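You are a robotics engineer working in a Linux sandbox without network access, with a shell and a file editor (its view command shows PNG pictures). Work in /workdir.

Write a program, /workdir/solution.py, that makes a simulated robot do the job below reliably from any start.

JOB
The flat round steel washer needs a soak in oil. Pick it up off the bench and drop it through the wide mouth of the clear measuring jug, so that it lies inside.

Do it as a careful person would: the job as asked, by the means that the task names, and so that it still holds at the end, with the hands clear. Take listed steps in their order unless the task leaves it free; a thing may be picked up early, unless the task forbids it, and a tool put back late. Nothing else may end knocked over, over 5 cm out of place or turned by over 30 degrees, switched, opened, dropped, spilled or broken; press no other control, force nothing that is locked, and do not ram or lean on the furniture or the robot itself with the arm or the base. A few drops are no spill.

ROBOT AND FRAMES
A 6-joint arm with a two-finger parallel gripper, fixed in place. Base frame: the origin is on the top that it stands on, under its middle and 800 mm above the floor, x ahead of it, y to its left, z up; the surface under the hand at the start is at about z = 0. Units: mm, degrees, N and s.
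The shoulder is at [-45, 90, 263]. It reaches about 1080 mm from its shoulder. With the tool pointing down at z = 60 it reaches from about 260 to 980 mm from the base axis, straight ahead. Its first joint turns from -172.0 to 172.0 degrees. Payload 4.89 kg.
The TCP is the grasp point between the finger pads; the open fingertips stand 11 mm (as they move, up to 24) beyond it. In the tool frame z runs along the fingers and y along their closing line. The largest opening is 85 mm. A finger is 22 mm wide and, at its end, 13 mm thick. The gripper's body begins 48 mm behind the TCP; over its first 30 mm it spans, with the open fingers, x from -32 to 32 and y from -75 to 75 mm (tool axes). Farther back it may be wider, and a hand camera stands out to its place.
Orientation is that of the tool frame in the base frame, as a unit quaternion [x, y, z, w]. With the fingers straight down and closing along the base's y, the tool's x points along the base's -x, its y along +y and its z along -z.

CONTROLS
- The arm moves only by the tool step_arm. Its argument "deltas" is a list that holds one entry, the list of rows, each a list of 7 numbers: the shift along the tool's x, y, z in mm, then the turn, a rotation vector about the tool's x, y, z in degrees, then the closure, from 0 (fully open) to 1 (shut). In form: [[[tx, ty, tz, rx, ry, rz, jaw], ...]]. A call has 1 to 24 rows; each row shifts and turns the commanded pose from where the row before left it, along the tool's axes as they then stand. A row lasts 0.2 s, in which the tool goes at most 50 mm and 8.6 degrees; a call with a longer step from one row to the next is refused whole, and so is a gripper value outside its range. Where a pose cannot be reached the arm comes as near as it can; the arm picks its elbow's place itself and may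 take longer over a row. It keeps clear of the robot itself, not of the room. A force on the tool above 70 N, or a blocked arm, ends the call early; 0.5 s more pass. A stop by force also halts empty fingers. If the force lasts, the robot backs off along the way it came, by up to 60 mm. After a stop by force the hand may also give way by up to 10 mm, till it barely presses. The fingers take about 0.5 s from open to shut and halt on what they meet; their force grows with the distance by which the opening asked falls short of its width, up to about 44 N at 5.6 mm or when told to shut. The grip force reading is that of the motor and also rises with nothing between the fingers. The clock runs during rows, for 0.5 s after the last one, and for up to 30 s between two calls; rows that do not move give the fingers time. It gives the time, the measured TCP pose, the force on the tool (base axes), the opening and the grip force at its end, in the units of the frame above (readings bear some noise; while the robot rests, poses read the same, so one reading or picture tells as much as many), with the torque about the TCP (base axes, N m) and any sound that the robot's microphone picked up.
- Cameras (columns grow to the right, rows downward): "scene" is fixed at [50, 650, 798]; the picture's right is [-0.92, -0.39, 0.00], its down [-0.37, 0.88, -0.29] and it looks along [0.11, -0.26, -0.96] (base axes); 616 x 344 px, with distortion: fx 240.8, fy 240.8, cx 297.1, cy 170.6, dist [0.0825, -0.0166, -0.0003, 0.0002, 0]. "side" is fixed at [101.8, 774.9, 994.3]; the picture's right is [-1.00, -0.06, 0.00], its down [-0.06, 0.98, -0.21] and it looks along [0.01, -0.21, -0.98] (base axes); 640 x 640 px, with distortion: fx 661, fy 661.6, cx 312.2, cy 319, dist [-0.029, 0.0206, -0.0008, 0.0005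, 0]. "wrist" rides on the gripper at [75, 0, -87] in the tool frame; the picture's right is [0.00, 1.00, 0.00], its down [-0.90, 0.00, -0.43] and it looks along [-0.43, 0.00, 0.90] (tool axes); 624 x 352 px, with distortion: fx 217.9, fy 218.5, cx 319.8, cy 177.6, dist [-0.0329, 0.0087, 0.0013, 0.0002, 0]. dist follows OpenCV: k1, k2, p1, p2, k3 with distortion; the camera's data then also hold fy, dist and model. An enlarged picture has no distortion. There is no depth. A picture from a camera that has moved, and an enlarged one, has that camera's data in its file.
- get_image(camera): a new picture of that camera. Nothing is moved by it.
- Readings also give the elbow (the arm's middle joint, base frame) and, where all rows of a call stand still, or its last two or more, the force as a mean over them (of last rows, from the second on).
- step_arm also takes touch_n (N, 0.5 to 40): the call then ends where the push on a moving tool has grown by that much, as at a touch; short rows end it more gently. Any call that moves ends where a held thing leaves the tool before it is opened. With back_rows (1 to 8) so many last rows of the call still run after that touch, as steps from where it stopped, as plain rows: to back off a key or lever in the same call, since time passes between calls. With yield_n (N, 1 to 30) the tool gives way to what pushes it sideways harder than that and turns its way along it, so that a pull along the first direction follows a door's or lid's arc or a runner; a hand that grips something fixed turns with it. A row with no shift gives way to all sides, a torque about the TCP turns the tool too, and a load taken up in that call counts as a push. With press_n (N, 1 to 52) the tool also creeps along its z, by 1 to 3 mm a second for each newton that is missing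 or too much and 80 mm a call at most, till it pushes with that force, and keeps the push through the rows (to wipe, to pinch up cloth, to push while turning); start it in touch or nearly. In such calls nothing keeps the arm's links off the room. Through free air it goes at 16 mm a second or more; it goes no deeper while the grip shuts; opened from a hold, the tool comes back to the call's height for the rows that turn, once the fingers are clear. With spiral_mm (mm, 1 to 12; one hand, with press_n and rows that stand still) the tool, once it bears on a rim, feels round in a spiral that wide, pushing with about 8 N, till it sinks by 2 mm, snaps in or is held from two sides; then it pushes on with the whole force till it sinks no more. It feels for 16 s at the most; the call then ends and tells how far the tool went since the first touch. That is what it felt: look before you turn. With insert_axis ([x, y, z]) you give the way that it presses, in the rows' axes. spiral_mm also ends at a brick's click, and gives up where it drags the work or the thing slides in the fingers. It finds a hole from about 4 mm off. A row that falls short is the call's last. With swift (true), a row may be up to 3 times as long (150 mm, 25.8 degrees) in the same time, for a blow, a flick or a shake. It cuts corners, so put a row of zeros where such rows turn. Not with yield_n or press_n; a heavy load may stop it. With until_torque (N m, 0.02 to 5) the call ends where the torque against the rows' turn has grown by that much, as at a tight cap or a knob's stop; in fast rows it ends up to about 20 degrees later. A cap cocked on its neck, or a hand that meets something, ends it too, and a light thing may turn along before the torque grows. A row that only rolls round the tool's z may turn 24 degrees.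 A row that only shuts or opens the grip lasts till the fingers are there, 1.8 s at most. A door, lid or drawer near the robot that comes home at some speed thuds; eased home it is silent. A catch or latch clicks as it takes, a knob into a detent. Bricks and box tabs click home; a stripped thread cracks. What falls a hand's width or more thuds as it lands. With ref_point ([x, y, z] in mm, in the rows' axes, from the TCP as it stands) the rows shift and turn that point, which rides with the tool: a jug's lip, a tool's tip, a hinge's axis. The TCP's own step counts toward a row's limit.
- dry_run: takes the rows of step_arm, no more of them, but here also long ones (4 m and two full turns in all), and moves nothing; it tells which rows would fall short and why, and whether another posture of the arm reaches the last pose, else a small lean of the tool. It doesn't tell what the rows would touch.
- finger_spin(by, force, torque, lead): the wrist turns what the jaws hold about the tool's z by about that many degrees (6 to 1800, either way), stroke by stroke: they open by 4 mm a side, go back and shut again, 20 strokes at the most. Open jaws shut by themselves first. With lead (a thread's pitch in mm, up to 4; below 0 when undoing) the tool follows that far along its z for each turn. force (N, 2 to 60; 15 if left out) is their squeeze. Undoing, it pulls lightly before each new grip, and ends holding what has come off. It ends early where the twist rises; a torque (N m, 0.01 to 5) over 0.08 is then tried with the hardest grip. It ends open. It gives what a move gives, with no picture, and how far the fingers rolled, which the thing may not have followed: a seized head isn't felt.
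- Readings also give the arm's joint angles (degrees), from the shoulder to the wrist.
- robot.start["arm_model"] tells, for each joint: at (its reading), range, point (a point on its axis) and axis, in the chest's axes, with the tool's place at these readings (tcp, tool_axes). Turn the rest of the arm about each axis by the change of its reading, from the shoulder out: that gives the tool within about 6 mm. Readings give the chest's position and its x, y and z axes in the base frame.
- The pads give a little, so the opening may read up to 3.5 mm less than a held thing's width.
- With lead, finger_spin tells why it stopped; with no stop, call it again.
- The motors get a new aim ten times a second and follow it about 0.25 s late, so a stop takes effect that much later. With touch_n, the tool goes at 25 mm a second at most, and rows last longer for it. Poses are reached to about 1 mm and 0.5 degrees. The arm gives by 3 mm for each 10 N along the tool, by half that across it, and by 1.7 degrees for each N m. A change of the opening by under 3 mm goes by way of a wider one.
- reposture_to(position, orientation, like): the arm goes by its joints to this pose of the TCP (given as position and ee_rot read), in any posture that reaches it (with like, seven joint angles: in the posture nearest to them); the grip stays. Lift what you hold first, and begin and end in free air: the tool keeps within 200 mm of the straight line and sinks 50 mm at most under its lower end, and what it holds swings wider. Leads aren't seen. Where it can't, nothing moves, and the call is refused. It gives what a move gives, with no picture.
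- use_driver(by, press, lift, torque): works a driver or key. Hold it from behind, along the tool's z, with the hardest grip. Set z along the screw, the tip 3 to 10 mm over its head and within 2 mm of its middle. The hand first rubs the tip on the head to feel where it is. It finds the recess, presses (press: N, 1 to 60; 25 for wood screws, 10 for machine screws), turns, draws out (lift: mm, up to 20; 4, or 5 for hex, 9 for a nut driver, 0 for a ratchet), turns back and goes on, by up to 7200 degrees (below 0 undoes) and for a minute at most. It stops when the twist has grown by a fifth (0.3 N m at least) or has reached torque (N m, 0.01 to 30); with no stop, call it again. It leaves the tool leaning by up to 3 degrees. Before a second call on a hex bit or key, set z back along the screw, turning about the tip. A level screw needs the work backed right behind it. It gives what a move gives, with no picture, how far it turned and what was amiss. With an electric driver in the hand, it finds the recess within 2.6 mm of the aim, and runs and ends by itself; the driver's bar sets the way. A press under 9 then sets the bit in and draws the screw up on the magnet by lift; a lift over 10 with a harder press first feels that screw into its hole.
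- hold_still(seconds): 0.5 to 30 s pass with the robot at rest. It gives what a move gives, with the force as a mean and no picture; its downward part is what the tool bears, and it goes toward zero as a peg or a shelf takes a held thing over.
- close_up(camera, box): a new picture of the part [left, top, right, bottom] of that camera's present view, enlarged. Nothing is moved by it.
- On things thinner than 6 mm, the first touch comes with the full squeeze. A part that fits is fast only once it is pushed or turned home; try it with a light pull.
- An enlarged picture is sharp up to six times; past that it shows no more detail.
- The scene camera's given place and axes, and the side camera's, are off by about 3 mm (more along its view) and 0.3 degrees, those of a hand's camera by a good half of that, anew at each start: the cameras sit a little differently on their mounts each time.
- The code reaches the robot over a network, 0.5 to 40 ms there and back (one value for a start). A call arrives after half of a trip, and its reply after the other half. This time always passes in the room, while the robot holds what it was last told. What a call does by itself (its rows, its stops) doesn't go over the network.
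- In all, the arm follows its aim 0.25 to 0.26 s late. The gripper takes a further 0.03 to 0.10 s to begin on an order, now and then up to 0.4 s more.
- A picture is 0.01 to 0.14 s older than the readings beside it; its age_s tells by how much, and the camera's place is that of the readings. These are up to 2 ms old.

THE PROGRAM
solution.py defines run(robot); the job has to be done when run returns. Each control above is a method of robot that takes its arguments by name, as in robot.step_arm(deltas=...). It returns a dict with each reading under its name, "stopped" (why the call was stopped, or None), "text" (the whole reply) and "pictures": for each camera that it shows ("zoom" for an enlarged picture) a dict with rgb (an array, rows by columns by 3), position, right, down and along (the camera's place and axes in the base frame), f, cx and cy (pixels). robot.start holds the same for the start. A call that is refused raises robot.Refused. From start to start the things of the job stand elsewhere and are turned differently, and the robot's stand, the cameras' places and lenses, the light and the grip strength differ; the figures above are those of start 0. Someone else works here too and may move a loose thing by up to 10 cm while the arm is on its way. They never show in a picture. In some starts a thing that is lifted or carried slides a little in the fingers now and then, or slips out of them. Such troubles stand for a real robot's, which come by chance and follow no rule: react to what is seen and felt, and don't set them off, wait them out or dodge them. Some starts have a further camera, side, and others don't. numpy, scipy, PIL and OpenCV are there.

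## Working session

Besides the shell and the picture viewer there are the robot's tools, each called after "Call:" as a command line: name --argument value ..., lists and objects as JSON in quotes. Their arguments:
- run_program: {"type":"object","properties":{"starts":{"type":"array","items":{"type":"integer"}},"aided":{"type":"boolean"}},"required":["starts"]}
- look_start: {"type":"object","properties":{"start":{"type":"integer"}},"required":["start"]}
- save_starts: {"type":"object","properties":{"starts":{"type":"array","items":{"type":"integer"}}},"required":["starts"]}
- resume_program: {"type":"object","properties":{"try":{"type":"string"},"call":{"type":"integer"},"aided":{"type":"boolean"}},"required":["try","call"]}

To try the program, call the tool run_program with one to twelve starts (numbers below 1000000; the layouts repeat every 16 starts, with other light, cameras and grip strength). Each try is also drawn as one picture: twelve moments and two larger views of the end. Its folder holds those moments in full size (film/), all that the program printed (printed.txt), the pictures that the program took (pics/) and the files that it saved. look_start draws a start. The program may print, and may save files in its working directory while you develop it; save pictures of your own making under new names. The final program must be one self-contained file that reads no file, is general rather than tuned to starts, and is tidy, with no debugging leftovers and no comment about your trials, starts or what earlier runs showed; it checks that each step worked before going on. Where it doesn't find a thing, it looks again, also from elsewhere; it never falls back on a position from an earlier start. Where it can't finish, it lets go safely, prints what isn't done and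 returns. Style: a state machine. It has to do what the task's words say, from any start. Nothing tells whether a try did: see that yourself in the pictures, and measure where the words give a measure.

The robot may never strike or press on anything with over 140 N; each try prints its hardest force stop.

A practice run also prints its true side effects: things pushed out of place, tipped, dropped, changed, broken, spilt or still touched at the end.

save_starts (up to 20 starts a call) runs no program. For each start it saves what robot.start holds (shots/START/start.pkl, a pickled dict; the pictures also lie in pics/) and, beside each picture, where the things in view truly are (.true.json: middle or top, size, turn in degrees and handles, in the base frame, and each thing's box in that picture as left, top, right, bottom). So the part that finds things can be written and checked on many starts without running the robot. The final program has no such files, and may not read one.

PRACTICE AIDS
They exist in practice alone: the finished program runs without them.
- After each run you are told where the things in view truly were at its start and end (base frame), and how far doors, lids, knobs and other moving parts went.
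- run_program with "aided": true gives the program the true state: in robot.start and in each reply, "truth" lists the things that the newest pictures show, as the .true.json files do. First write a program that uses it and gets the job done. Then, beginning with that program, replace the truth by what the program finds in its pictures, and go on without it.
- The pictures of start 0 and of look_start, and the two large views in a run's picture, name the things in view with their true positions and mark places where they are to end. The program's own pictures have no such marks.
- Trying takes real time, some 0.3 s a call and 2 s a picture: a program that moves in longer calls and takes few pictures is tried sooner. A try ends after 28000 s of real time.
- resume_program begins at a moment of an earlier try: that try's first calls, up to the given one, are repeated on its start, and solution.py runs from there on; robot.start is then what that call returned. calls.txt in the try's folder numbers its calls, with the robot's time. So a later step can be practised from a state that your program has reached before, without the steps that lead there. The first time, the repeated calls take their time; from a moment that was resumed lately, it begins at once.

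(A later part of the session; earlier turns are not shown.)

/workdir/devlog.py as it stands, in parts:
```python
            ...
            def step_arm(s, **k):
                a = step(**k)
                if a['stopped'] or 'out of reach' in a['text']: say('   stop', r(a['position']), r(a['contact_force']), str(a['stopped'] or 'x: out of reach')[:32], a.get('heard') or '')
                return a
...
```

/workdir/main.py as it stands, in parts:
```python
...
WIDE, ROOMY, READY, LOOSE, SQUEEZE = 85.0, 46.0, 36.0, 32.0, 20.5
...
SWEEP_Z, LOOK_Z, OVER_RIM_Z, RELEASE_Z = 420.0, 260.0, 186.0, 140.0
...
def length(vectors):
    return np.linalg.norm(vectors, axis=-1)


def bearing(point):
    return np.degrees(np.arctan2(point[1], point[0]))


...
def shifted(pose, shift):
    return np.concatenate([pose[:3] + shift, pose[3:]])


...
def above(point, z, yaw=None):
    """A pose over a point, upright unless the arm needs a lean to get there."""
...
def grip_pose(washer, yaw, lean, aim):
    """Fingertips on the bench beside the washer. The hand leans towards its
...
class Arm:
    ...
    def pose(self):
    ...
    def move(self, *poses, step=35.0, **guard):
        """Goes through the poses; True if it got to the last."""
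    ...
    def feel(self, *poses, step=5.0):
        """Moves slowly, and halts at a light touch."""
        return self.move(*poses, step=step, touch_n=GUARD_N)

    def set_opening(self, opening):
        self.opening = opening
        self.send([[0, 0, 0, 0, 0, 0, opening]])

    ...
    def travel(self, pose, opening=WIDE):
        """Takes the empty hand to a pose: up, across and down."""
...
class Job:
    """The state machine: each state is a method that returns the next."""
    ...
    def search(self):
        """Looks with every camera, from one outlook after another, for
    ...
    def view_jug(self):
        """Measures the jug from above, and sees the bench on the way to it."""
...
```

```bash
cd /workdir && cat exp29.py && cat sum28.py && cat devlog.py && cat brief.py
```

```text
def run(robot):
    out = open('events.txt', 'w')
    say = lambda *a: print(*a, file=out, flush=True)
    def truth():
        t = [t for t in robot.get_image(camera='wrist')['truth'] if t['name'] == 'washer']
        return t[0] if t else None
    job = Job(robot); job.search(); arm = job.arm
    home = job.washer.copy(); w = home
    rng = np.random.default_rng(int(abs(robot.start['position'][0]) * 10))
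    row = lambda g, z=0.: [0, 0, z, 0, 0, 0, float(g)]
    base = (33.0, 31.5, 30.0, *np.linspace(28, SQUEEZE, 12))
    log = []
    def send(tag, rows, **kw):
        a = arm.reading = robot.step_arm(deltas=[[[*r[:6], 1 - r[6] / WIDE] for r in rows]], **kw); s = a['stopped'] or ''
        if s:
            log.append(tag + ':' + ('F' + s.split('limit at ')[1].split()[0] if 'limit at' in s else 'left' if 'left' in s else 'other'))
            a = arm.reading = robot.hold_still(seconds=0.5); log.append('(z%.1f/w%.1f)' % (a['position'][2], a['grip_width']))
        return not s
    def touch(): arm.move(shifted(arm.pose, [0, 0, -8]), step=1.5, touch_n=3.0)
    def hover(lift=1.2, gap=26.5):
        arm.move(shifted(arm.pose, [0, 0, lift])); arm.opening = gap
        send('h', [row(x) for x in np.linspace(33, gap, 5)])
        touch(); log.append('z%.1f/w%.1f' % (arm.pose[2], arm.reading['grip_width']))
    def squeeze(gaps, **kw):
        arm.opening = SQUEEZE
        if not send('s', [row(x) for x in gaps], **kw) and arm.reading['grip_width'] > 22.6 and arm.pose[2] < 25:
            send('again', [row(x) for x in gaps[-6:]], **kw)
    def old(): squeeze(base, press_n=3.5)
    def h20(): hover(); squeeze(np.linspace(26, SQUEEZE, 10), press_n=2.)
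    def h35(): hover(); squeeze(np.linspace(26, SQUEEZE, 10), press_n=3.5)
    def h60(): hover(); squeeze(np.linspace(26, SQUEEZE, 10), press_n=6.)
    V = [old, h20, h35, h60]
    arm.travel(above(w, OVER_RIM_Z), READY)
    for i in range(100):
        t = truth()
        if t is None or 20 < t['tilt'] < 160 or length(np.array(t['centre'][:2])) < 360:
            say('LOST', t and (t['centre'], t['tilt'])); job.washer = w; job.topples = 0
            if not job.bench.views: job.view_jug()
            state = job.view_washer
            while state in (job.view_washer, job.topple): state = state()
            if state != job.plan or length(job.washer) < 360: break
            w = job.washer; arm.travel(above(w, OVER_RIM_Z), READY); continue
        w = np.array(t['centre'][:2], float)
        yaw = bearing(w) + (rng.uniform(-105, -60) if length(w) < 420 else rng.uniform(-60, 60)); f = V[i % len(V)]
        g = grip_pose(w + rng.normal(0, 1., 2), yaw, 0., 1.5)
        arm.move(shifted(g, [0, 0, 36])); arm.feel(shifted(g, [0, 0, 8])); arm.move(shifted(g, [0, 0, -10]), step=1.5, touch_n=3.0)
        log.clear(); f(); a = arm.reading; res = 'NOHOLD'
        if arm.holding:
            arm.move(above(arm.pose, 34, yaw), step=8.); res = 'OK' if arm.holding else 'LIFTLOSS'
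            if arm.holding:
                arm.move(above(home, 34, yaw), step=8.); arm.move(above(home, 25.5, yaw), step=4.); w = home
        say(f.__name__, res, *log, 'end z%.1f w%.1f' % (a['position'][2], a['grip_width']))
        arm.set_opening(READY); arm.move(above(arm.pose, 70, yaw), step=15.)
import sys,glob,collections
for pat in sys.argv[1:]:
    C=collections.defaultdict(collections.Counter)
    for f in [g for p in pat.split() for g in glob.glob(p+'/events.txt')]:
        for l in open(f):
            a=l.split()
            if a[0]=='LOST': print('  ',f[9:18],l.strip()); continue
            C[a[0]][a[1]]+=1
            for x in a[2:]:
                if ':' in x: C[a[0]][x]+=1
    print('==',pat)
    for k,c in C.items(): print(' ',k,' '.join(f'{x}={n}' for x,n in sorted(c.items())))


# ---- development log (not part of the final program)
def _instrument():
    import pickle, time
    log = open('log.txt', 'w')
    def say(*a): print(*a, file=log, flush=True)
    r = lambda v: None if v is None else np.round(np.asarray(v, float), 1).tolist()
    def wrap(name):
        f = getattr(Job, name)
        def g(self):
            nxt = f(self); a = self.arm.reading
            say(f"{name}->{getattr(nxt,'__name__',None)} t{a['time_s']:.0f} pose{r(self.arm.pose)} w{a['grip_width']} f{a['grip_force']} washer{r(self.washer)} jug{r(self.jug)}", a.get('heard') or '')
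            if name == 'plan':
                say('   grip', r(self.grip), 'end', r(self.route[-1]), 'n', len(self.route))
                pickle.dump((self.bench.views, self.route, self.grip, self.washer, self.jug), open(f'plan{self.tries}.pkl', 'wb'))
            return nxt
        g.__name__ = name
        setattr(Job, name, g)
    for n in [n for n in 'search view_jug view_washer plan reach grasp pull carry drop recover topple finish'.split() if hasattr(Job, n)]: wrap(n)
    init = Arm.__init__
    def i2(self, robot):
        init(self, robot); step = robot.step_arm
        class R:
            def __getattr__(s, k): return getattr(robot, k)
            def step_arm(s, **k):
                a = step(**k)
                if a['stopped'] or 'out of reach' in a['text']: say('   stop', r(a['position']), r(a['contact_force']), str(a['stopped'] or 'x: out of reach')[:32], a.get('heard') or '')
                return a
        self.robot = R(); say('    cams', list(robot.start['pictures']))
    Arm.__init__ = i2
    fm = find_marks
    def f2(picture, mark, centre, span, cell, hidden=0):
        h = fm(picture, mark, centre, span, cell, hidden)
        say('   ', mark.shade, span, [(round(float(s), 2), r(p)) for s, p in h[:3]])
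        return h
    globals()['find_marks'] = f2
_instrument()
import sys,re,glob
for d in [g for a in sys.argv[1:] for g in sorted(glob.glob(a))]:
    print('==',d); out=[]
    for l in open(d+'/log.txt'):
        l=re.sub(r'(\d)\.\d(?=[,\]])',r'\1',l.rstrip()).replace(', ',',')
        if l.startswith('    '): continue
        if l.startswith('   grip'): out.append('\n G'+l[7:].split(' n ')[0]); continue
        if l.startswith('   stop'):
            p=re.findall(r'\[[^\]]*\]',l)
            if 'force' in l and float(p[0][:-1].split(',')[2])<27: continue
            out.append('STOP'+p[0]+p[1]+l.split(':')[-1][:14]+('thud' if 'thud' in l else '')); continue
        a=l.split()[0].split('->')
        if a[0]=='grasp': out.append('grasp '+' '.join(l.split()[3:5]))
        elif a[0] in('carry','drop','pull'): out.append(a[0]+'>'+a[1][:3]+('(thud)' if 'thud' in l else ''))
        elif a[0]=='view_washer': out.append('W'+l.split()[5][6:]+('' if a[1]=='plan' else '>'+a[1]))
        elif a[0]=='view_jug': out.append('J'+l.split()[6][3:])
        elif a[0]=='search': out.append('search'+l.split()[1])
        elif a[0]=='reach' and a[1]!='grasp': out.append('reach>'+a[1][:6])
        elif a[0] not in('plan','reach','recover','finish'): out.append(a[0])
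    print(' '.join(out))
```

```bash
cd /workdir && sed -n 300,385p main.py
```

```text
            inside = ndimage.distance_transform_edt(np.pad(bench, 1))[1:-1, 1:-1]
            outside = ndimage.distance_transform_edt(~bench)
            self.views.append((picture, inside - outside))

    def room(self, points):
        """The free distance round each point; below 0 if it may be taken."""
        best = np.full(len(points), -20.0)
        for picture, pixels in self.views:
            u, v, depth = project(picture, points)
            free = ndimage.map_coordinates(pixels, [v, u], order=1, cval=-1e3)
            best = np.maximum(best, free * depth / picture["f"])
        return best

    def route(self, washer, jug, handle, cell=10.0):
        """A way to a spot beside the jug, over bench where a washer that
        slips can be picked up again."""
        low, high = np.minimum(washer, jug) - 220, np.maximum(washer, jug) + 220
        axes = np.meshgrid(*(np.arange(a, b, cell) for a, b in zip(low, high)))
        spots = np.vstack([washer, np.dstack(axes).reshape(-1, 2)])
        distance = length(spots - jug)
        risk = (1 + 12 * shortfall(self.room(at_height(spots, 0.0)), 80) ** 2
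                + 60 * shortfall(distance, LIFT_DISTANCE - cell)
                + 40 * shortfall(length(spots - jug - HANDLE_R * handle), 85)
                + 0.2 * np.abs(length(spots) - np.clip(length(spots), 410, 860)))
        a, b = spatial.cKDTree(spots).query_pairs(2.3 * cell, output_type="ndarray").T
        effort = (length(spots[a] - spots[b]) + 0.1) * (risk[a] + risk[b]) / 2
        graph = sparse.csr_matrix((effort, (a, b)), shape=(len(spots),) * 2)
        cost, previous = sparse.csgraph.dijkstra(
            graph, directed=False, indices=0, return_predecessors=True)

        ends = np.flatnonzero(np.abs(distance - LIFT_DISTANCE) < cell / 2)
        bounces = np.vstack([far * heading(np.arange(0, 360, 15)).T for far in BOUNCES])
        trapped = [np.mean(self.room(at_height(spot + bounces, 0.0)) < 20)
                   for spot in spots[ends]]
        by_handle = shortfall(length((spots[ends] - jug) / LIFT_DISTANCE - handle), 1.1)
        cost = cost[ends] + 300 * risk[ends] + 6000 * np.array(trapped) + 500 * by_handle
        way = [ends[np.argmin(cost)]]
        while way[-1] != 0:
            way.append(previous[way[-1]])
        return spots[way[::-1]]


def first_part(route, distance):
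    covered = np.cumsum(length(np.diff(route, axis=0, prepend=route[:1])))
    return route[covered <= distance]


# --------------------------------------------------------------------- arm

class Arm:
    def __init__(self, robot):
        self.robot = robot
        self.reading = robot.start
        self.opening = WIDE

    @property
    def pose(self):
        position = self.reading["position"]
        turn = Rotation.from_quat(self.reading["ee_rot"])
        up = turn.apply([0, 0, -1])
        lean = np.degrees(np.arccos(min(up[2], 1.0))) * heading(bearing(up))
        yaw = bearing((tilt(lean).inv() * turn).apply([-1, 0, 0]))
        out = bearing(position)
        return np.array([*position, out + (yaw - out + 180) % 360 - 180, *lean])

    @property
    def holding(self):
        width = self.reading["grip_width"]
        return self.opening == SQUEEZE and SQUEEZE + 0.8 < width < 2 * WASHER.radius + 2

    def send(self, rows, **guard):
        """Runs rows that end in an opening; False if they were cut short."""
        rows = [[*map(float, row[:6]), 1 - float(row[6]) / WIDE] for row in rows]
        for first in range(0, len(rows), 24):
            self.reading = self.robot.step_arm(deltas=[rows[first:first + 24]], **guard)
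            if self.reading["stopped"] or "out of reach" in self.reading["text"]:
                if self.opening == SQUEEZE:  # emptied fingers take a moment to shut
                    self.reading = self.robot.hold_still(seconds=0.5)
                return False
        return True

    def move(self, *poses, step=35.0, **guard):
        """Goes through the poses; True if it got to the last."""
        poses = np.vstack([self.pose, *poses])
        legs = np.diff(poses, axis=0)
        turning = np.abs(legs[:, 3]) + length(legs[:, 4:])
```

```bash
cd /workdir && python3 sum28.py 'runs/049*' | uniq | tail -20; ls runs | tail -30; cat scatter.py
```

```text
   start44/e LOST ([227.0, 313.0, 12.0], 90)
   start44/e LOST None
   start108/ LOST ([209.0, 228.0, 1.0], 0)
   start106/ LOST ([2.0, 436.0, 12.0], 90)
== runs/049*
  old LIFTLOSS=8 NOHOLD=5 OK=98 again:left=2 s:F299=1 s:F70=1 s:left=14
  h20 LIFTLOSS=2 NOHOLD=1 OK=109 again:left=1 s:F70=2 s:left=7
  h35 LIFTLOSS=3 NOHOLD=8 OK=101 again:left=2 s:F194=1 s:F70=2 s:left=11
  h60 LIFTLOSS=3 NOHOLD=4 OK=105 again:F70=2 s:F70=7 s:left=18
042_start107
042_start110
042_start114
042_start116
042_start14
043_start107
043_start108
043_start110
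043_start114
044_start106
044_start108
044_start44
044_start60
045_start60
045_start76
045_start92
046_start108
046_start116
046_start118
046_start76
047_start108
048_start108
048_start110
048_start44
049_start106
049_start108
049_start110
049_start12
049_start14
049_start44


# ---- stress harness (development only): leave the washer at awkward spots and let the program fetch it
def _scatter():
    tl = open('events.txt', 'w'); n = [0]; memo = {}
    def truth(self):
        out = []
        for c in self.cameras: out += self.robot.get_image(camera=c)['truth']
        return out
    def get(T, name, near):
        L = [t for t in T if t['name'] == name]
        return min(L, key=lambda t: length(np.array(t['centre'][:2]) - near)) if L else None
    def spots(self):
        T = truth(self) + self.robot.start['truth']; rng = np.random.default_rng(int(self.home * 10)); out = []
        m, b, j = get(T, 'electronic module', self.washer), get(T, 'bolt', self.washer), get(T, 'measuring jug', self.jug)
        for kind in KINDS:
            if kind in ('gland', 'wall') and m:
                c = np.array(m['centre'][:2]); a, s = heading(m['yaw']), heading(m['yaw'] + 90)
                p = c - s * rng.uniform(82, 94) + a * rng.uniform(-80, 80) if kind == 'gland' else c - a * 112 + s * rng.uniform(-60, -30)
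                out.append((kind, p, bearing(a) if kind == 'gland' else bearing(s)))
            if kind == 'bolt' and b:
                s = heading(b['yaw'] + 90); out.append((kind, np.array(b['centre'][:2]) + s * 24 + heading(b['yaw']) * rng.uniform(-15, 15), b['yaw']))
            if kind == 'near': out.append((kind, (310 if not 70 < bearing(self.washer) < 82 else 330) * heading(bearing(self.washer)), None))
            if kind == 'far': out.append((kind, 955 * heading(bearing(self.jug) + 11), None))
            if kind == 'handle': out.append((kind, self.jug + 100 * heading(j['yaw'] + rng.choice([-22, 22])), None))
        return out
    real_carry = Job.carry
    def carry(self):
        arm = self.arm
        if 'spots' not in memo: memo['spots'] = spots(self)
        if n[0]: print('   fetched after tries', self.tries, file=tl, flush=True)
        self.tries = 0
        if not memo['spots']: n[0] = 0; return real_carry(self)
        kind, p, line = memo['spots'][0]; yaw = bearing(p)
        if line is not None: yaw += (line + 90 - yaw + 90) % 180 - 90
        arm.move(above(arm.pose, OVER_RIM_Z, self.grip[3]), step=12.)
        if arm.holding: arm.move(above(p, OVER_RIM_Z, yaw), step=15.)
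        if arm.holding: arm.feel(above(p, 34 if kind in ('near', 'far', 'bolt') else 66, yaw))
        if not arm.holding: n[0] = 0; return self.recover
        memo['spots'].pop(0); n[0] = 1; z = arm.pose[2]
        arm.set_opening(30); arm.rise(); self.washer = arm.pose[:2]; self.blocked = []
        arm.travel(above(self.washer, LOOK_Z)); t = get(truth(self), 'washer', p)
        print(kind, 'aim', p.round(), 'from z%.0f' % z, 'lies', t and (t['centre'], t['tilt']), 'd jug %.0f' % length(self.jug - (t['centre'][:2] if t else p)), file=tl, flush=True)
        return self.view_washer
    carry.__name__ = 'carry'; Job.carry = carry
KINDS = ['gland', 'near', 'wall', 'gland', 'handle', 'bolt', 'gland']
_scatter()
```

```bash
cd /workdir && cat exp27.py && head -c 2500 runs/047_start108/events.txt; echo; grep -h "F[0-9]" runs/049*/events.txt | grep -v h60
```

```text
def run(robot):
    out = open('events.txt', 'w')
    say = lambda *a: print(*a, file=out, flush=True)
    job = Job(robot); job.search(); arm = job.arm
    w = job.washer.copy()
    row = lambda g, z=0.: [0, 0, z, 0, 0, 0, 1 - float(g) / WIDE]
    base = (33.0, 31.5, 30.0, *np.linspace(28, SQUEEZE, 12))
    arm.travel(above(w, OVER_RIM_Z), READY)
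    for name, spot in (('near', w + [35, -35]), ('far', np.array([560., 480.]))):
        yaw = bearing(spot) - 98; g = grip_pose(spot, yaw, 0., 0.)
        arm.travel(drawn_back(g, OVER_RIM_Z), READY); arm.feel(shifted(g, [0, 0, 8]))
        def down():
            arm.opening = READY; arm.move(shifted(g, [0, 0, 5])); arm.set_opening(READY)
            arm.move(shifted(g, [0, 0, -10]), step=1.5, touch_n=3.0)
        down(); say(name, 'touch', arm.reading['position'], arm.reading['contact_force'])
        for i in range(4):
            a = arm.reading = robot.step_arm(deltas=[[row(READY, 0.5)]]); say('  +0.5', a['position'][2], a['contact_force'][2], a['grip_width'], str(a['stopped'])[:50])
        for label, dz, kw in (('plain', 0.01, {}), ('press2', 0.01, dict(press_n=2.)), ('press3.5', 0.01, dict(press_n=3.5))):
            for n in (4, 8, 16, 32):
                res = []
                for i in range(8):
                    down()
                    try: a = arm.reading = robot.step_arm(deltas=[[row(x, dz) for x in base]], touch_n=n, **kw)
                    except robot.Refused as e: res.append(str(e)[:80]); break
                    s = a['stopped']
                    res.append('-' if not s else s.split(':')[0].split()[-1] + ('F' if 'limit' in s else 'L' if 'left' in s else '') + '/%.0f' % a['grip_width'])
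                say(name, label, n, *res)
        arm.opening = READY; arm.move(shifted(g, [0, 0, 20]))
near touch [266.5, 284.5, 23.2] [-0.2, 0.6, 1.1]
  +0.5 23.2 0.2 36.0 None
  +0.5 23.1 2.9 36.0 None
  +0.5 23.2 2.5 36.0 None
  +0.5 23.1 6.9 36.0 None
near plain 4 2/32 3/28 1/36 2/32 2/32 1/33 2/30 2/32
near plain 8 4/28 5/28 4/27 4/30 4/27 3/30 4/29 2/31
near plain 16 5/28 6/27 - 9/25 10/24 4/28 4/28 8/28
near plain 32 - - - - - - 15F/21 -
near press2 4 3/30 2/31 2/31 2/31 2/32 2/32 2/32 1/33
near press2 8 3/29 2/29 2/30 5/27 5/27 2/28 2/32 4/32
near press2 16 - 15/20 3/34 8/26 5/32 - 3/29 -
near press2 32 - - - - - - - -
near press3.5 4 1/33 1/33 2/33 2/32 2/35 2/31 1/34 1/32
near press3.5 8 3/29 2/33 1/33 2/39 2/31 3/20 1/32 3/29
near press3.5 16 9/23 4/32 10/24 8/24 3/31 3/34 7/27 8/26
near press3.5 32 - - - - - - - -
far touch [559.8, 480.0, 22.9] [-0.8, -0.6, 0.5]
  +0.5 22.9 -0.6 35.9 None
  +0.5 22.9 3.0 35.9 None
  +0.5 23.0 3.1 35.9 None
  +0.5 22.9 4.3 35.9 None
far plain 4 5/26 2/30 7/26 5/26 7/25 9/25 2/31 9/22
far plain 8 - - - - - 2/32 7/26 -
far plain 16 - - - - - - - -
far plain 32 - - - - - - - -
far press2 4 3/31 2/33 2/32 4/27 2/29 3/29 2/31 2/30
far press2 8 - - - - - - 12/21 -
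far press2 16 - - - - - - - -
far press2 32 - - - - - - - -
far press3.5 4 2/32 2/31 2/31 2/32 1/33 2/30 2/36 3/30
far press3.5 8 4/19 11/23 - - 10/23 3/30 7/25 -
far press3.5 16 - - - - - - - -
far press3.5 32 - - - - - - - -

old NOHOLD s:F299 (z23.6/w29.0) end z25.8 w21.3
h20 OK z24.0/w27.3 s:F70 (z24.1/w25.0) again:left (z24.3/w23.6) end z24.3 w23.6
h35 NOHOLD z23.8/w26.6 s:F70 (z24.0/w23.9) again:left (z26.7/w20.1) end z26.7 w20.1
h35 LIFTLOSS z24.2/w25.8 s:F194 (z26.6/w24.4) end z26.6 w24.4
h20 LIFTLOSS z23.7/w26.8 s:F70 (z23.9/w24.0) end z24.0 w23.2
old OK s:F70 (z23.1/w36.3) again:left (z24.2/w23.7) end z24.2 w23.7
h35 NOHOLD z23.8/w26.6 s:F70 (z26.0/w21.3) end z26.0 w21.3
```

```bash
cd /workdir && grep -h "^h20" runs/049_start108/events.txt | head -30; ls runs/049_start108; tail -3 runs/049_start108/calls.txt | cut -c1-300; ls -la --time-style=full-iso runs/049*/events.txt runs/048*/events.txt
```

```text
calls.txt
events.txt
film
film.png
pics
printed.txt
solution.py
29 36.6 s close_up
30 37.8 s step_arm
31 37.8 s get_image
-rw-r--r-- 1 agent agent 2522 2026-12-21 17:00:40.014718257 +0000 runs/048_start108/events.txt
-rw-r--r-- 1 agent agent 1011 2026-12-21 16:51:35.685849584 +0000 runs/048_start110/events.txt
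-rw-r--r-- 1 agent agent 2598 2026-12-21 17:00:21.865849584 +0000 runs/048_start44/events.txt
-rw-r--r-- 1 agent agent 3728 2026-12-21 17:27:20.277849584 +0000 runs/049_start106/events.txt
-rw-r--r-- 1 agent agent   57 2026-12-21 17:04:55.665849584 +0000 runs/049_start108/events.txt
-rw-r--r-- 1 agent agent 3683 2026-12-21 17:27:21.193849584 +0000 runs/049_start110/events.txt
-rw-r--r-- 1 agent agent 3509 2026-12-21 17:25:56.893849584 +0000 runs/049_start12/events.txt
-rw-r--r-- 1 agent agent 3407 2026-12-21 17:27:04.081849584 +0000 runs/049_start14/events.txt
-rw-r--r-- 1 agent agent 2214 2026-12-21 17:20:57.053849584 +0000 runs/049_start44/events.txt
```

```bash
cd /workdir && cat > exp30.py <<'EOF'

def run(robot):
    out = open('events.txt', 'w')
    say = lambda *a: print(*a, file=out, flush=True)
    def truth():
        t = [t for t in robot.get_image(camera='wrist')['truth'] if t['name'] == 'washer']
        return t[0] if t else None
    job = Job(robot); job.search(); arm = job.arm
    home = job.washer.copy(); w = home
    rng = np.random.default_rng(int(abs(robot.start['position'][0]) * 10))
    row = lambda g, z=0.: [0, 0, z, 0, 0, 0, float(g)]
    log = []
    def send(tag, rows, **kw):
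        a = arm.reading = robot.step_arm(deltas=[[[*r[:6], 1 - r[6] / WIDE] for r in rows]], **kw); s = a['stopped'] or ''
        if s:
            log.append(tag + ':' + ('F' + s.split('limit at ')[1].split()[0] if 'limit at' in s else 'left' if 'left' in s else 'other'))
            a = arm.reading = robot.hold_still(seconds=0.5); log.append('(z%.1f/w%.1f)' % (a['position'][2], a['grip_width']))
        return not s
    def touch(): arm.move(shifted(arm.pose, [0, 0, -8]), step=1.5, touch_n=3.0)
    def hover(lift=1.2, gap=26.5):
        arm.move(shifted(arm.pose, [0, 0, lift])); arm.opening = gap; log.append('hz%.1f' % arm.pose[2])
        send('h', [row(x) for x in np.linspace(33, gap, 5 if gap > 26 else 7)])
        log.append('w%.1f' % arm.reading['grip_width'])
        touch(); log.append('z%.1f/w%.1f' % (arm.pose[2], arm.reading['grip_width']))
    def squeeze(gaps, **kw):
        arm.opening = SQUEEZE
        if not send('s', [row(x) for x in gaps], **kw) and arm.reading['grip_width'] > 22.6 and arm.pose[2] < 25:
            send('again', [row(x) for x in gaps[-6:]], **kw)
    def h20(): hover(); squeeze(np.linspace(26, SQUEEZE, 10), press_n=2.)
    def h10(): hover(); squeeze(np.linspace(26, SQUEEZE, 10), press_n=1.)
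    def h00(): hover(); squeeze(np.linspace(26, SQUEEZE, 10))
    def c15(): hover(gap=24.8); squeeze(np.linspace(24.4, SQUEEZE, 8), press_n=1.5)
    def c00(): hover(gap=24.8); squeeze(np.linspace(24.4, SQUEEZE, 8))
    V = [h20, h10, h00, c15, c00]
    arm.travel(above(w, OVER_RIM_Z), READY)
    lost = 0
    for i in range(100):
        t = truth()
        if t is None or 20 < t['tilt'] < 160:
            say('LOST', t and (t['centre'], t['tilt'])); job.washer = w; job.topples = 0; lost += 1
            if lost > 5: break
            if not job.bench.views: job.view_jug()
            state = job.view_washer
            while state in (job.view_washer, job.topple): state = state()
            if state != job.plan: break
            w = job.washer; arm.travel(above(w, OVER_RIM_Z), READY)
        else:
            w = np.array(t['centre'][:2], float)
        if length(w) < 350: say('LOST near', w); break
        yaw = bearing(w) + (rng.uniform(-105, -60) if length(w) < 420 else rng.uniform(-60, 60)); f = V[i % len(V)]
        g = grip_pose(w + rng.normal(0, 1., 2), yaw, 0., 1.5)
        arm.move(shifted(g, [0, 0, 36])); arm.feel(shifted(g, [0, 0, 8])); arm.move(shifted(g, [0, 0, -10]), step=1.5, touch_n=3.0)
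        log.clear(); log.append('t%.1f' % arm.pose[2]); f(); a = arm.reading; res = 'NOHOLD'
        if arm.holding:
            arm.move(above(arm.pose, 34, yaw), step=8.); res = 'OK' if arm.holding else 'LIFTLOSS'
            if arm.holding:
                arm.move(above(home, 34, yaw), step=8.); arm.move(above(home, 25.5, yaw), step=4.); w = home
        say(f.__name__, res, *log, 'end z%.1f w%.1f' % (a['position'][2], a['grip_width']))
        arm.set_opening(READY); arm.move(above(arm.pose, 70, yaw), step=15.)
EOF
cat main.py exp30.py > solution.py
```

```text
(no output)
```

Call:
run_program --starts '[12,28,60,76,92,108,10,106]' --aided true

```text
start 12: the program ran to its end; ended at 23 s after 17 calls; force stops 0; side effects: none; picture: runs/050_start12/film.png
truly, at the start (base frame, mm): washer middle [230.0, 317.0, 1.0], turned -64.0 degrees; measuring jug middle [682.0, 366.0, 73.0], turned -140.0 degrees; lid thumb screw middle [457.0, 169.0, 69.0], turned -139.0 degrees; lid thumb screw middle [531.0, 85.0, 69.0], turned -139.0 degrees; module lid middle [555.0, 180.0, 70.0], turned -139.0 degrees; red nest clamp middle [269.0, -169.0, 222.0], turned to 95.0 degrees (shut -2.0, open 95.0); lid thumb screw middle [579.0, 276.0, 69.0], turned -139.0 degrees; electronic module middle [547.0, 189.0, 30.0], turned -139.0 degrees; lid thumb screw middle [653.0, 191.0, 69.0], turned -139.0 degrees
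truly, at the end (base frame, mm): washer middle [180.0, 269.0, 1.0], turned -55.0 degrees; measuring jug middle [682.0, 366.0, 73.0], turned -140.0 degrees; bolt middle [320.0, 387.0, 9.0], turned -135.0 degrees; left bench drawer middle [403.0, 304.0, -125.0], slid to 0.0 (shut 0.0, open 360.0); lid thumb screw middle [457.0, 169.0, 69.0], turned -139.0 degrees; electronic module middle [547.0, 189.0, 30.0], turned -139.0 degrees; lid thumb screw middle [579.0, 276.0, 69.0], turned -139.0 degrees; module lid middle [555.0, 180.0, 70.0], turned -139.0 degrees; lid thumb screw middle [531.0, 85.0, 69.0], turned -139.0 degrees; lid thumb screw middle [653.0, 191.0, 69.0], turned -139.0 degrees
truly, parts that move: red nest clamp turns from -2 (shut) to 95 (open) degrees: 95 at the start, 95 to 95 on the way, 95 at the end; left bench drawer slides from 0 (shut) to 360 (open) mm: 0 at the start, 0 to 0 on the way, 0 at the end

start 28: the program ran to its end; ended at 1657 s after 1305 calls; force stops 0; side effects: none; picture: runs/050_start28/film.png
truly, at the start (base frame, mm): washer middle [230.0, 318.0, 1.0], turned -64.0 degrees; measuring jug middle [682.0, 366.0, 73.0], turned -140.0 degrees; lid thumb screw middle [579.0, 276.0, 69.0], turned -139.0 degrees; lid thumb screw middle [653.0, 191.0, 69.0], turned -139.0 degrees; module lid middle [555.0, 180.0, 70.0], turned -139.0 degrees; lid thumb screw middle [457.0, 170.0, 69.0], turned -139.0 degrees; lid thumb screw middle [531.0, 85.0, 69.0], turned -139.0 degrees; electronic module middle [547.0, 189.0, 30.0], turned -139.0 degrees
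truly, at the end (base frame, mm): washer middle [225.0, 315.0, 1.0], turned -55.0 degrees; measuring jug middle [682.0, 366.0, 73.0], turned -140.0 degrees; bolt middle [320.0, 387.0, 9.0], turned -135.0 degrees; left bench drawer middle [403.0, 304.0, -125.0], slid to 0.0 (shut 0.0, open 360.0); lid thumb screw middle [457.0, 170.0, 69.0], turned -139.0 degrees; electronic module middle [547.0, 189.0, 30.0], turned -139.0 degrees; module lid middle [555.0, 180.0, 70.0], turned -139.0 degrees; lid thumb screw middle [579.0, 276.0, 69.0], turned -139.0 degrees; lid thumb screw middle [531.0, 85.0, 69.0], turned -139.0 degrees; contact pins middle [382.0, -56.0, 16.0], slid to -0.0 (shut 0.0, open 2.0); lid thumb screw middle [653.0, 191.0, 69.0], turned -139.0 degrees
truly, parts that move: left bench drawer slides from 0 (shut) to 360 (open) mm: 0 at the start, 0 to 0 on the way, 0 at the end; contact pins slides from 0 (shut) to 2 (open) mm: -0 at the start, -0 to -0 on the way, -0 at the end

start 60: the program ran to its end; ended at 1665 s after 1290 calls; force stops 1, the hardest at 208 N; side effects: none; picture: runs/050_start60/film.png
truly, at the start (base frame, mm): washer middle [230.0, 318.0, 1.0], turned -64.0 degrees; measuring jug middle [682.0, 366.0, 73.0], turned -140.0 degrees; lid thumb screw middle [457.0, 170.0, 69.0], turned -139.0 degrees; lid thumb screw middle [579.0, 276.0, 69.0], turned -139.0 degrees; module lid middle [555.0, 180.0, 70.0], turned -139.0 degrees; bolt middle [320.0, 387.0, 9.0], turned -135.0 degrees; lid thumb screw middle [531.0, 85.0, 69.0], turned -139.0 degrees; lid thumb screw middle [653.0, 191.0, 69.0], turned -139.0 degrees; electronic module middle [547.0, 189.0, 30.0], turned -139.0 degrees
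truly, at the end (base frame, mm): washer middle [231.0, 318.0, 1.0], turned -144.0 degrees; measuring jug middle [682.0, 366.0, 73.0], turned -140.0 degrees; bolt middle [322.0, 387.0, 9.0], turned -133.0 degrees; left bench drawer middle [403.0, 304.0, -125.0], slid to 0.0 (shut 0.0, open 360.0); lid thumb screw middle [457.0, 170.0, 69.0], turned -139.0 degrees; electronic module middle [547.0, 189.0, 30.0], turned -139.0 degrees; lid thumb screw middle [579.0, 276.0, 69.0], turned -139.0 degrees; module lid middle [555.0, 180.0, 70.0], turned -139.0 degrees; lid thumb screw middle [531.0, 85.0, 69.0], turned -139.0 degrees; contact pins middle [382.0, -56.0, 16.0], slid to -0.0 (shut 0.0, open 2.0); lid thumb screw middle [653.0, 191.0, 69.0], turned -139.0 degrees
truly, parts that move: left bench drawer slides from 0 (shut) to 360 (open) mm: 0 at the start, 0 to 0 on the way, 0 at the end; contact pins slides from 0 (shut) to 2 (open) mm: -0 at the start, -0 to -0 on the way, -0 at the end

start 76: the program ran to its end; ended at 22 s after 18 calls; force stops 0; side effects: none; picture: runs/050_start76/film.png
truly, at the start (base frame, mm): washer middle [230.0, 318.0, 1.0], turned -64.0 degrees; measuring jug middle [682.0, 366.0, 73.0], turned -140.0 degrees; bolt middle [320.0, 387.0, 9.0], turned -135.0 degrees; lid thumb screw middle [579.0, 276.0, 69.0], turned -139.0 degrees
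truly, at the end (base frame, mm): washer middle [190.0, 251.0, 1.0], turned -65.0 degrees; measuring jug middle [682.0, 366.0, 73.0], turned -140.0 degrees; bolt middle [320.0, 387.0, 9.0], turned -135.0 degrees; left bench drawer middle [403.0, 304.0, -125.0], slid to 0.0 (shut 0.0, open 360.0); lid thumb screw middle [457.0, 170.0, 69.0], turned -139.0 degrees; electronic module middle [547.0, 189.0, 30.0], turned -139.0 degrees; lid thumb screw middle [579.0, 276.0, 69.0], turned -139.0 degrees; module lid middle [555.0, 180.0, 70.0], turned -139.0 degrees; lid thumb screw middle [531.0, 85.0, 69.0], turned -139.0 degrees; contact pins middle [382.0, -56.0, 16.0], slid to -0.0 (shut 0.0, open 2.0); lid thumb screw middle [653.0, 191.0, 69.0], turned -139.0 degrees
truly, parts that move: left bench drawer slides from 0 (shut) to 360 (open) mm: 0 at the start, 0 to 0 on the way, 0 at the end; contact pins slides from 0 (shut) to 2 (open) mm: -0 at the start, -0 to -0 on the way, -0 at the end

start 92: the program ran to its end; ended at 1659 s after 1289 calls; force stops 0; side effects: none; picture: runs/050_start92/film.png
truly, at the start (base frame, mm): washer middle [230.0, 318.0, 1.0], turned -64.0 degrees; measuring jug middle [682.0, 366.0, 73.0], turned -140.0 degrees
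truly, at the end (base frame, mm): washer middle [228.0, 320.0, 1.0], turned -58.0 degrees; measuring jug middle [682.0, 366.0, 73.0], turned -140.0 degrees; bolt middle [320.0, 387.0, 9.0], turned -135.0 degrees; left bench drawer middle [403.0, 304.0, -125.0], slid to 0.0 (shut 0.0, open 360.0); lid thumb screw middle [457.0, 170.0, 69.0], turned -139.0 degrees; electronic module middle [547.0, 189.0, 30.0], turned -139.0 degrees; lid thumb screw middle [579.0, 276.0, 69.0], turned -139.0 degrees; module lid middle [555.0, 180.0, 70.0], turned -139.0 degrees; lid thumb screw middle [531.0, 85.0, 69.0], turned -139.0 degrees; contact pins middle [382.0, -56.0, 16.0], slid to -0.0 (shut 0.0, open 2.0); lid thumb screw middle [653.0, 191.0, 69.0], turned -139.0 degrees
truly, parts that move: left bench drawer slides from 0 (shut) to 360 (open) mm: 0 at the start, 0 to 0 on the way, 0 at the end; contact pins slides from 0 (shut) to 2 (open) mm: -0 at the start, -0 to -0 on the way, -0 at the end

start 108: the program ran to its end; ended at 25 s after 21 calls; force stops 0; side effects: none; picture: runs/050_start108/film.png
truly, at the start (base frame, mm): washer middle [230.0, 317.0, 1.0], turned -64.0 degrees; measuring jug middle [682.0, 366.0, 73.0], turned -140.0 degrees; lid thumb screw middle [579.0, 276.0, 69.0], turned -139.0 degrees; lid thumb screw middle [457.0, 169.0, 69.0], turned -139.0 degrees; module lid middle [555.0, 180.0, 70.0], turned -139.0 degrees; lid thumb screw middle [653.0, 191.0, 69.0], turned -139.0 degrees; lid thumb screw middle [531.0, 85.0, 69.0], turned -139.0 degrees
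truly, at the end (base frame, mm): washer middle [211.0, 240.0, 1.0], turned -79.0 degrees; measuring jug middle [682.0, 366.0, 73.0], turned -140.0 degrees; bolt middle [320.0, 387.0, 9.0], turned -135.0 degrees; left bench drawer middle [403.0, 304.0, -125.0], slid to 0.0 (shut 0.0, open 360.0); lid thumb screw middle [457.0, 169.0, 69.0], turned -139.0 degrees; electronic module middle [547.0, 189.0, 30.0], turned -139.0 degrees; lid thumb screw middle [579.0, 276.0, 69.0], turned -139.0 degrees; module lid middle [555.0, 180.0, 70.0], turned -139.0 degrees; lid thumb screw middle [531.0, 85.0, 69.0], turned -139.0 degrees; contact pins middle [382.0, -57.0, 16.0], slid to -0.0 (shut 0.0, open 2.0); lid thumb screw middle [653.0, 191.0, 69.0], turned -139.0 degrees
truly, parts that move: left bench drawer slides from 0 (shut) to 360 (open) mm: 0 at the start, 0 to 0 on the way, 0 at the end; contact pins slides from 0 (shut) to 2 (open) mm: -0 at the start, -0 to -0 on the way, -0 at the end

start 10: the program ran to its end; ended at 1745 s after 1290 calls; force stops 2, the hardest at 70 N; side effects: none; picture: runs/050_start10/film.png
truly, at the start (base frame, mm): washer middle [-1.0, 431.0, 1.0], turned -114.0 degrees; measuring jug middle [143.0, 914.0, 73.0], turned 135.0 degrees; lid thumb screw middle [153.0, 443.0, 69.0], turned -94.0 degrees; lid thumb screw middle [265.0, 435.0, 69.0], turned -94.0 degrees; module lid middle [215.0, 520.0, 70.0], turned -94.0 degrees; lid thumb screw middle [165.0, 605.0, 69.0], turned -94.0 degrees; red nest clamp middle [260.0, 71.0, 222.0], turned to 95.0 degrees (shut -2.0, open 95.0); lid thumb screw middle [277.0, 597.0, 69.0], turned -94.0 degrees; electronic module middle [203.0, 521.0, 30.0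], turned -94.0 degrees
truly, at the end (base frame, mm): washer middle [-2.0, 426.0, 1.0], turned -115.0 degrees; measuring jug middle [143.0, 914.0, 73.0], turned 135.0 degrees; bolt middle [-48.0, 500.0, 9.0], turned -90.0 degrees; lid thumb screw middle [153.0, 443.0, 69.0], turned -94.0 degrees; left bench drawer middle [20.0, 500.0, -125.0], slid to 0.0 (shut 0.0, open 360.0); electronic module middle [203.0, 521.0, 30.0], turned -94.0 degrees; module lid middle [215.0, 520.0, 70.0], turned -94.0 degrees; lid thumb screw middle [165.0, 605.0, 69.0], turned -94.0 degrees; lid thumb screw middle [265.0, 435.0, 69.0], turned -94.0 degrees; lid thumb screw middle [277.0, 597.0, 69.0], turned -94.0 degrees; ink pad middle [460.0, 435.0, 8.0], turned -90.0 degrees
truly, parts that move: red nest clamp turns from -2 (shut) to 95 (open) degrees: 95 at the start, 95 to 95 on the way, 95 at the end; left bench drawer slides from 0 (shut) to 360 (open) mm: 0 at the start, 0 to 0 on the way, 0 at the end; contact pins slides from 0 (shut) to 2 (open) mm: -0 at the start, -0 to -0 on the way, -0 at the end

start 106: the program ran to its end; ended at 1777 s after 1295 calls; force stops 3, the hardest at 292 N; side effects: none; picture: runs/050_start106/film.png
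truly, at the start (base frame, mm): washer middle [-1.0, 431.0, 1.0], turned -114.0 degrees; measuring jug middle [143.0, 914.0, 73.0], turned 135.0 degrees; bolt middle [-48.0, 500.0, 9.0], turned -90.0 degrees; lid thumb screw middle [165.0, 605.0, 69.0], turned -94.0 degrees; lid thumb screw middle [154.0, 443.0, 69.0], turned -94.0 degrees; module lid middle [215.0, 520.0, 70.0], turned -94.0 degrees
truly, at the end (base frame, mm): washer middle [-6.0, 430.0, 1.0], turned -59.0 degrees; measuring jug middle [143.0, 914.0, 73.0], turned 135.0 degrees; bolt middle [-48.0, 500.0, 9.0], turned -90.0 degrees; lid thumb screw middle [154.0, 443.0, 69.0], turned -94.0 degrees; electronic module middle [203.0, 521.0, 30.0], turned -94.0 degrees; module lid middle [215.0, 520.0, 70.0], turned -94.0 degrees; lid thumb screw middle [165.0, 605.0, 69.0], turned -94.0 degrees; lid thumb screw middle [265.0, 435.0, 69.0], turned -94.0 degrees; lid thumb screw middle [277.0, 597.0, 69.0], turned -94.0 degrees; contact pins middle [260.0, 230.0, 16.0], slid to -0.0 (shut 0.0, open 2.0)
truly, parts that move: left bench drawer slides from 0 (shut) to 360 (open) mm: 0 at the start, 0 to 0 on the way, 0 at the end; contact pins slides from 0 (shut) to 2 (open) mm: -0 at the start, -0 to -0 on the way, -0 at the end; red nest clamp turns from -2 (shut) to 95 (open) degrees: 95 at the start, 95 to 95 on the way, 95 at the end
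```

```bash
cd /workdir; python3 sum28.py 'runs/050*' | uniq | tail -20; grep "F[0-9]" runs/050*/events.txt | cut -c10-; head -12 runs/050_start28/events.txt
```

```text
   start76/e LOST near [190. 251.]
   start108/ LOST near [211. 240.]
   start12/e LOST near [180. 269.]
== runs/050*
  h20 NOHOLD=11 OK=92 s:F208=1 s:F70=2 s:left=6
  h10 LIFTLOSS=1 NOHOLD=7 OK=92 s:F292=1 s:F70=1 s:left=5
  h00 LIFTLOSS=2 NOHOLD=3 OK=95 s:left=1
  c15 LIFTLOSS=2 NOHOLD=4 OK=94 s:left=5
  c00 LIFTLOSS=3 NOHOLD=7 OK=90 s:left=2
start10/events.txt:h20 OK t22.9 hz24.0 w26.9 z23.8/w26.9 s:F70 (z24.1/w23.6) end z24.1 w23.6
start106/events.txt:h20 OK t23.1 hz24.2 w26.9 z23.7/w26.9 s:F70 (z23.8/w23.1) end z23.8 w23.1
start106/events.txt:h10 OK t23.4 hz24.1 w26.7 z23.9/w27.3 s:F292 (z26.3/w21.6) end z26.3 w21.6
start106/events.txt:h10 NOHOLD t23.1 hz24.9 w26.9 z23.8/w26.9 s:F70 (z24.1/w24.1) end z26.6 w18.9
start60/events.txt:h20 NOHOLD t23.1 hz24.1 w26.5 z24.1/w26.5 s:F208 (z23.4/w24.4) end z24.6 w20.8
h20 OK t23.1 hz24.2 w31.1 z24.0/w26.8 end z24.2 w23.7
h10 OK t22.8 hz23.8 w27.2 z23.7/w26.8 end z23.9 w24.1
h00 OK t23.0 hz23.8 w26.2 z23.7/w25.9 end z23.9 w23.3
c15 OK t23.1 hz23.9 w24.6 z23.8/w24.6 end z23.9 w23.5
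c00 OK t23.2 hz24.2 w24.3 z24.2/w24.3 end z24.3 w23.4
h20 OK t22.9 hz24.0 w31.3 z24.0/w26.5 end z24.1 w23.4
h10 OK t23.0 hz24.4 w27.3 z24.0/w27.3 end z24.1 w23.6
h00 OK t22.8 hz23.9 w26.4 z23.9/w26.2 end z24.2 w23.5
c15 OK t22.7 hz23.8 w24.2 z24.0/w24.2 end z24.0 w23.4
c00 OK t22.9 hz24.2 w25.7 z24.1/w25.7 end z24.2 w23.5
h20 OK t23.0 hz24.0 w26.5 z23.9/w26.5 end z24.0 w23.7
h10 OK t23.0 hz24.0 w26.1 z23.8/w26.1 end z23.9 w23.0
```

```bash
cd /workdir && cat > exp31.py <<'EOF'

def run(robot):
    out = open('events.txt', 'w')
    say = lambda *a: print(*a, file=out, flush=True)
    row = lambda g, z=0.: [0, 0, z, 0, 0, 0, 1 - float(g) / WIDE]
    def trial(name, rows, n=10, start=36, **kw):
        res = []
        for i in range(n):
            robot.step_arm(deltas=[[row(50)]]); a = robot.step_arm(deltas=[[row(start), row(start), row(start)]])
            b = robot.step_arm(deltas=[rows], **kw); c = robot.hold_still(seconds=0.6)
            s = b['stopped']
            res.append('%.1fs%s:%.1f>%.1f' % (b['time_s'] - a['time_s'], '' if not s else '@' + s.split(':')[0].split()[-1], b['grip_width'], c['grip_width']))
        say(name, *res)
    trial('one 26.5', [row(26.5)], 5)
    trial('one 35', [row(35)], 5)
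    trial('one 34', [row(34)], 5)
    trial('one 32.5', [row(32.5)], 3)
    trial('still5', [row(x) for x in np.linspace(33, 26.5, 5)])
    trial('shift5', [row(x, 0.02) for x in np.linspace(33, 26.5, 5)])
    trial('still10', [row(x) for x in np.linspace(26, 20.5, 10)], start=26.5)
    trial('shift10', [row(x, 0.02) for x in np.linspace(26, 20.5, 10)], start=26.5)
    trial('probe still', [row(x) for x in np.linspace(35.5, 24, 24)], n=6)
    trial('probe', [row(x, 0.3 * (-1) ** i) for i, x in enumerate(np.linspace(35.5, 24, 24))], n=30, touch_n=0.5)
    trial('probe1', [row(x, 0.3 * (-1) ** i) for i, x in enumerate(np.linspace(35.5, 24, 24))], n=30, touch_n=1.)
EOF
cat main.py exp31.py > solution.py
```

```text
(no output)
```

Call:
run_program --starts '[28]' --aided true

```text
start 28: the program ran to its end; ended at 965 s after 496 calls; force stops 0; side effects: none; picture: runs/051_start28/film.png
truly, at the start (base frame, mm): washer middle [230.0, 318.0, 1.0], turned -64.0 degrees; measuring jug middle [682.0, 366.0, 73.0], turned -140.0 degrees; lid thumb screw middle [579.0, 276.0, 69.0], turned -139.0 degrees; lid thumb screw middle [653.0, 191.0, 69.0], turned -139.0 degrees; module lid middle [555.0, 180.0, 70.0], turned -139.0 degrees; lid thumb screw middle [457.0, 170.0, 69.0], turned -139.0 degrees; lid thumb screw middle [531.0, 85.0, 69.0], turned -139.0 degrees; electronic module middle [547.0, 189.0, 30.0], turned -139.0 degrees
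truly, at the end (base frame, mm): washer middle [230.0, 318.0, 1.0], turned -64.0 degrees; measuring jug middle [682.0, 366.0, 73.0], turned -140.0 degrees; lid thumb screw middle [579.0, 276.0, 69.0], turned -139.0 degrees; lid thumb screw middle [653.0, 191.0, 69.0], turned -139.0 degrees; module lid middle [555.0, 180.0, 70.0], turned -139.0 degrees; lid thumb screw middle [457.0, 170.0, 69.0], turned -139.0 degrees; lid thumb screw middle [531.0, 85.0, 69.0], turned -139.0 degrees; electronic module middle [547.0, 189.0, 30.0], turned -139.0 degrees
```

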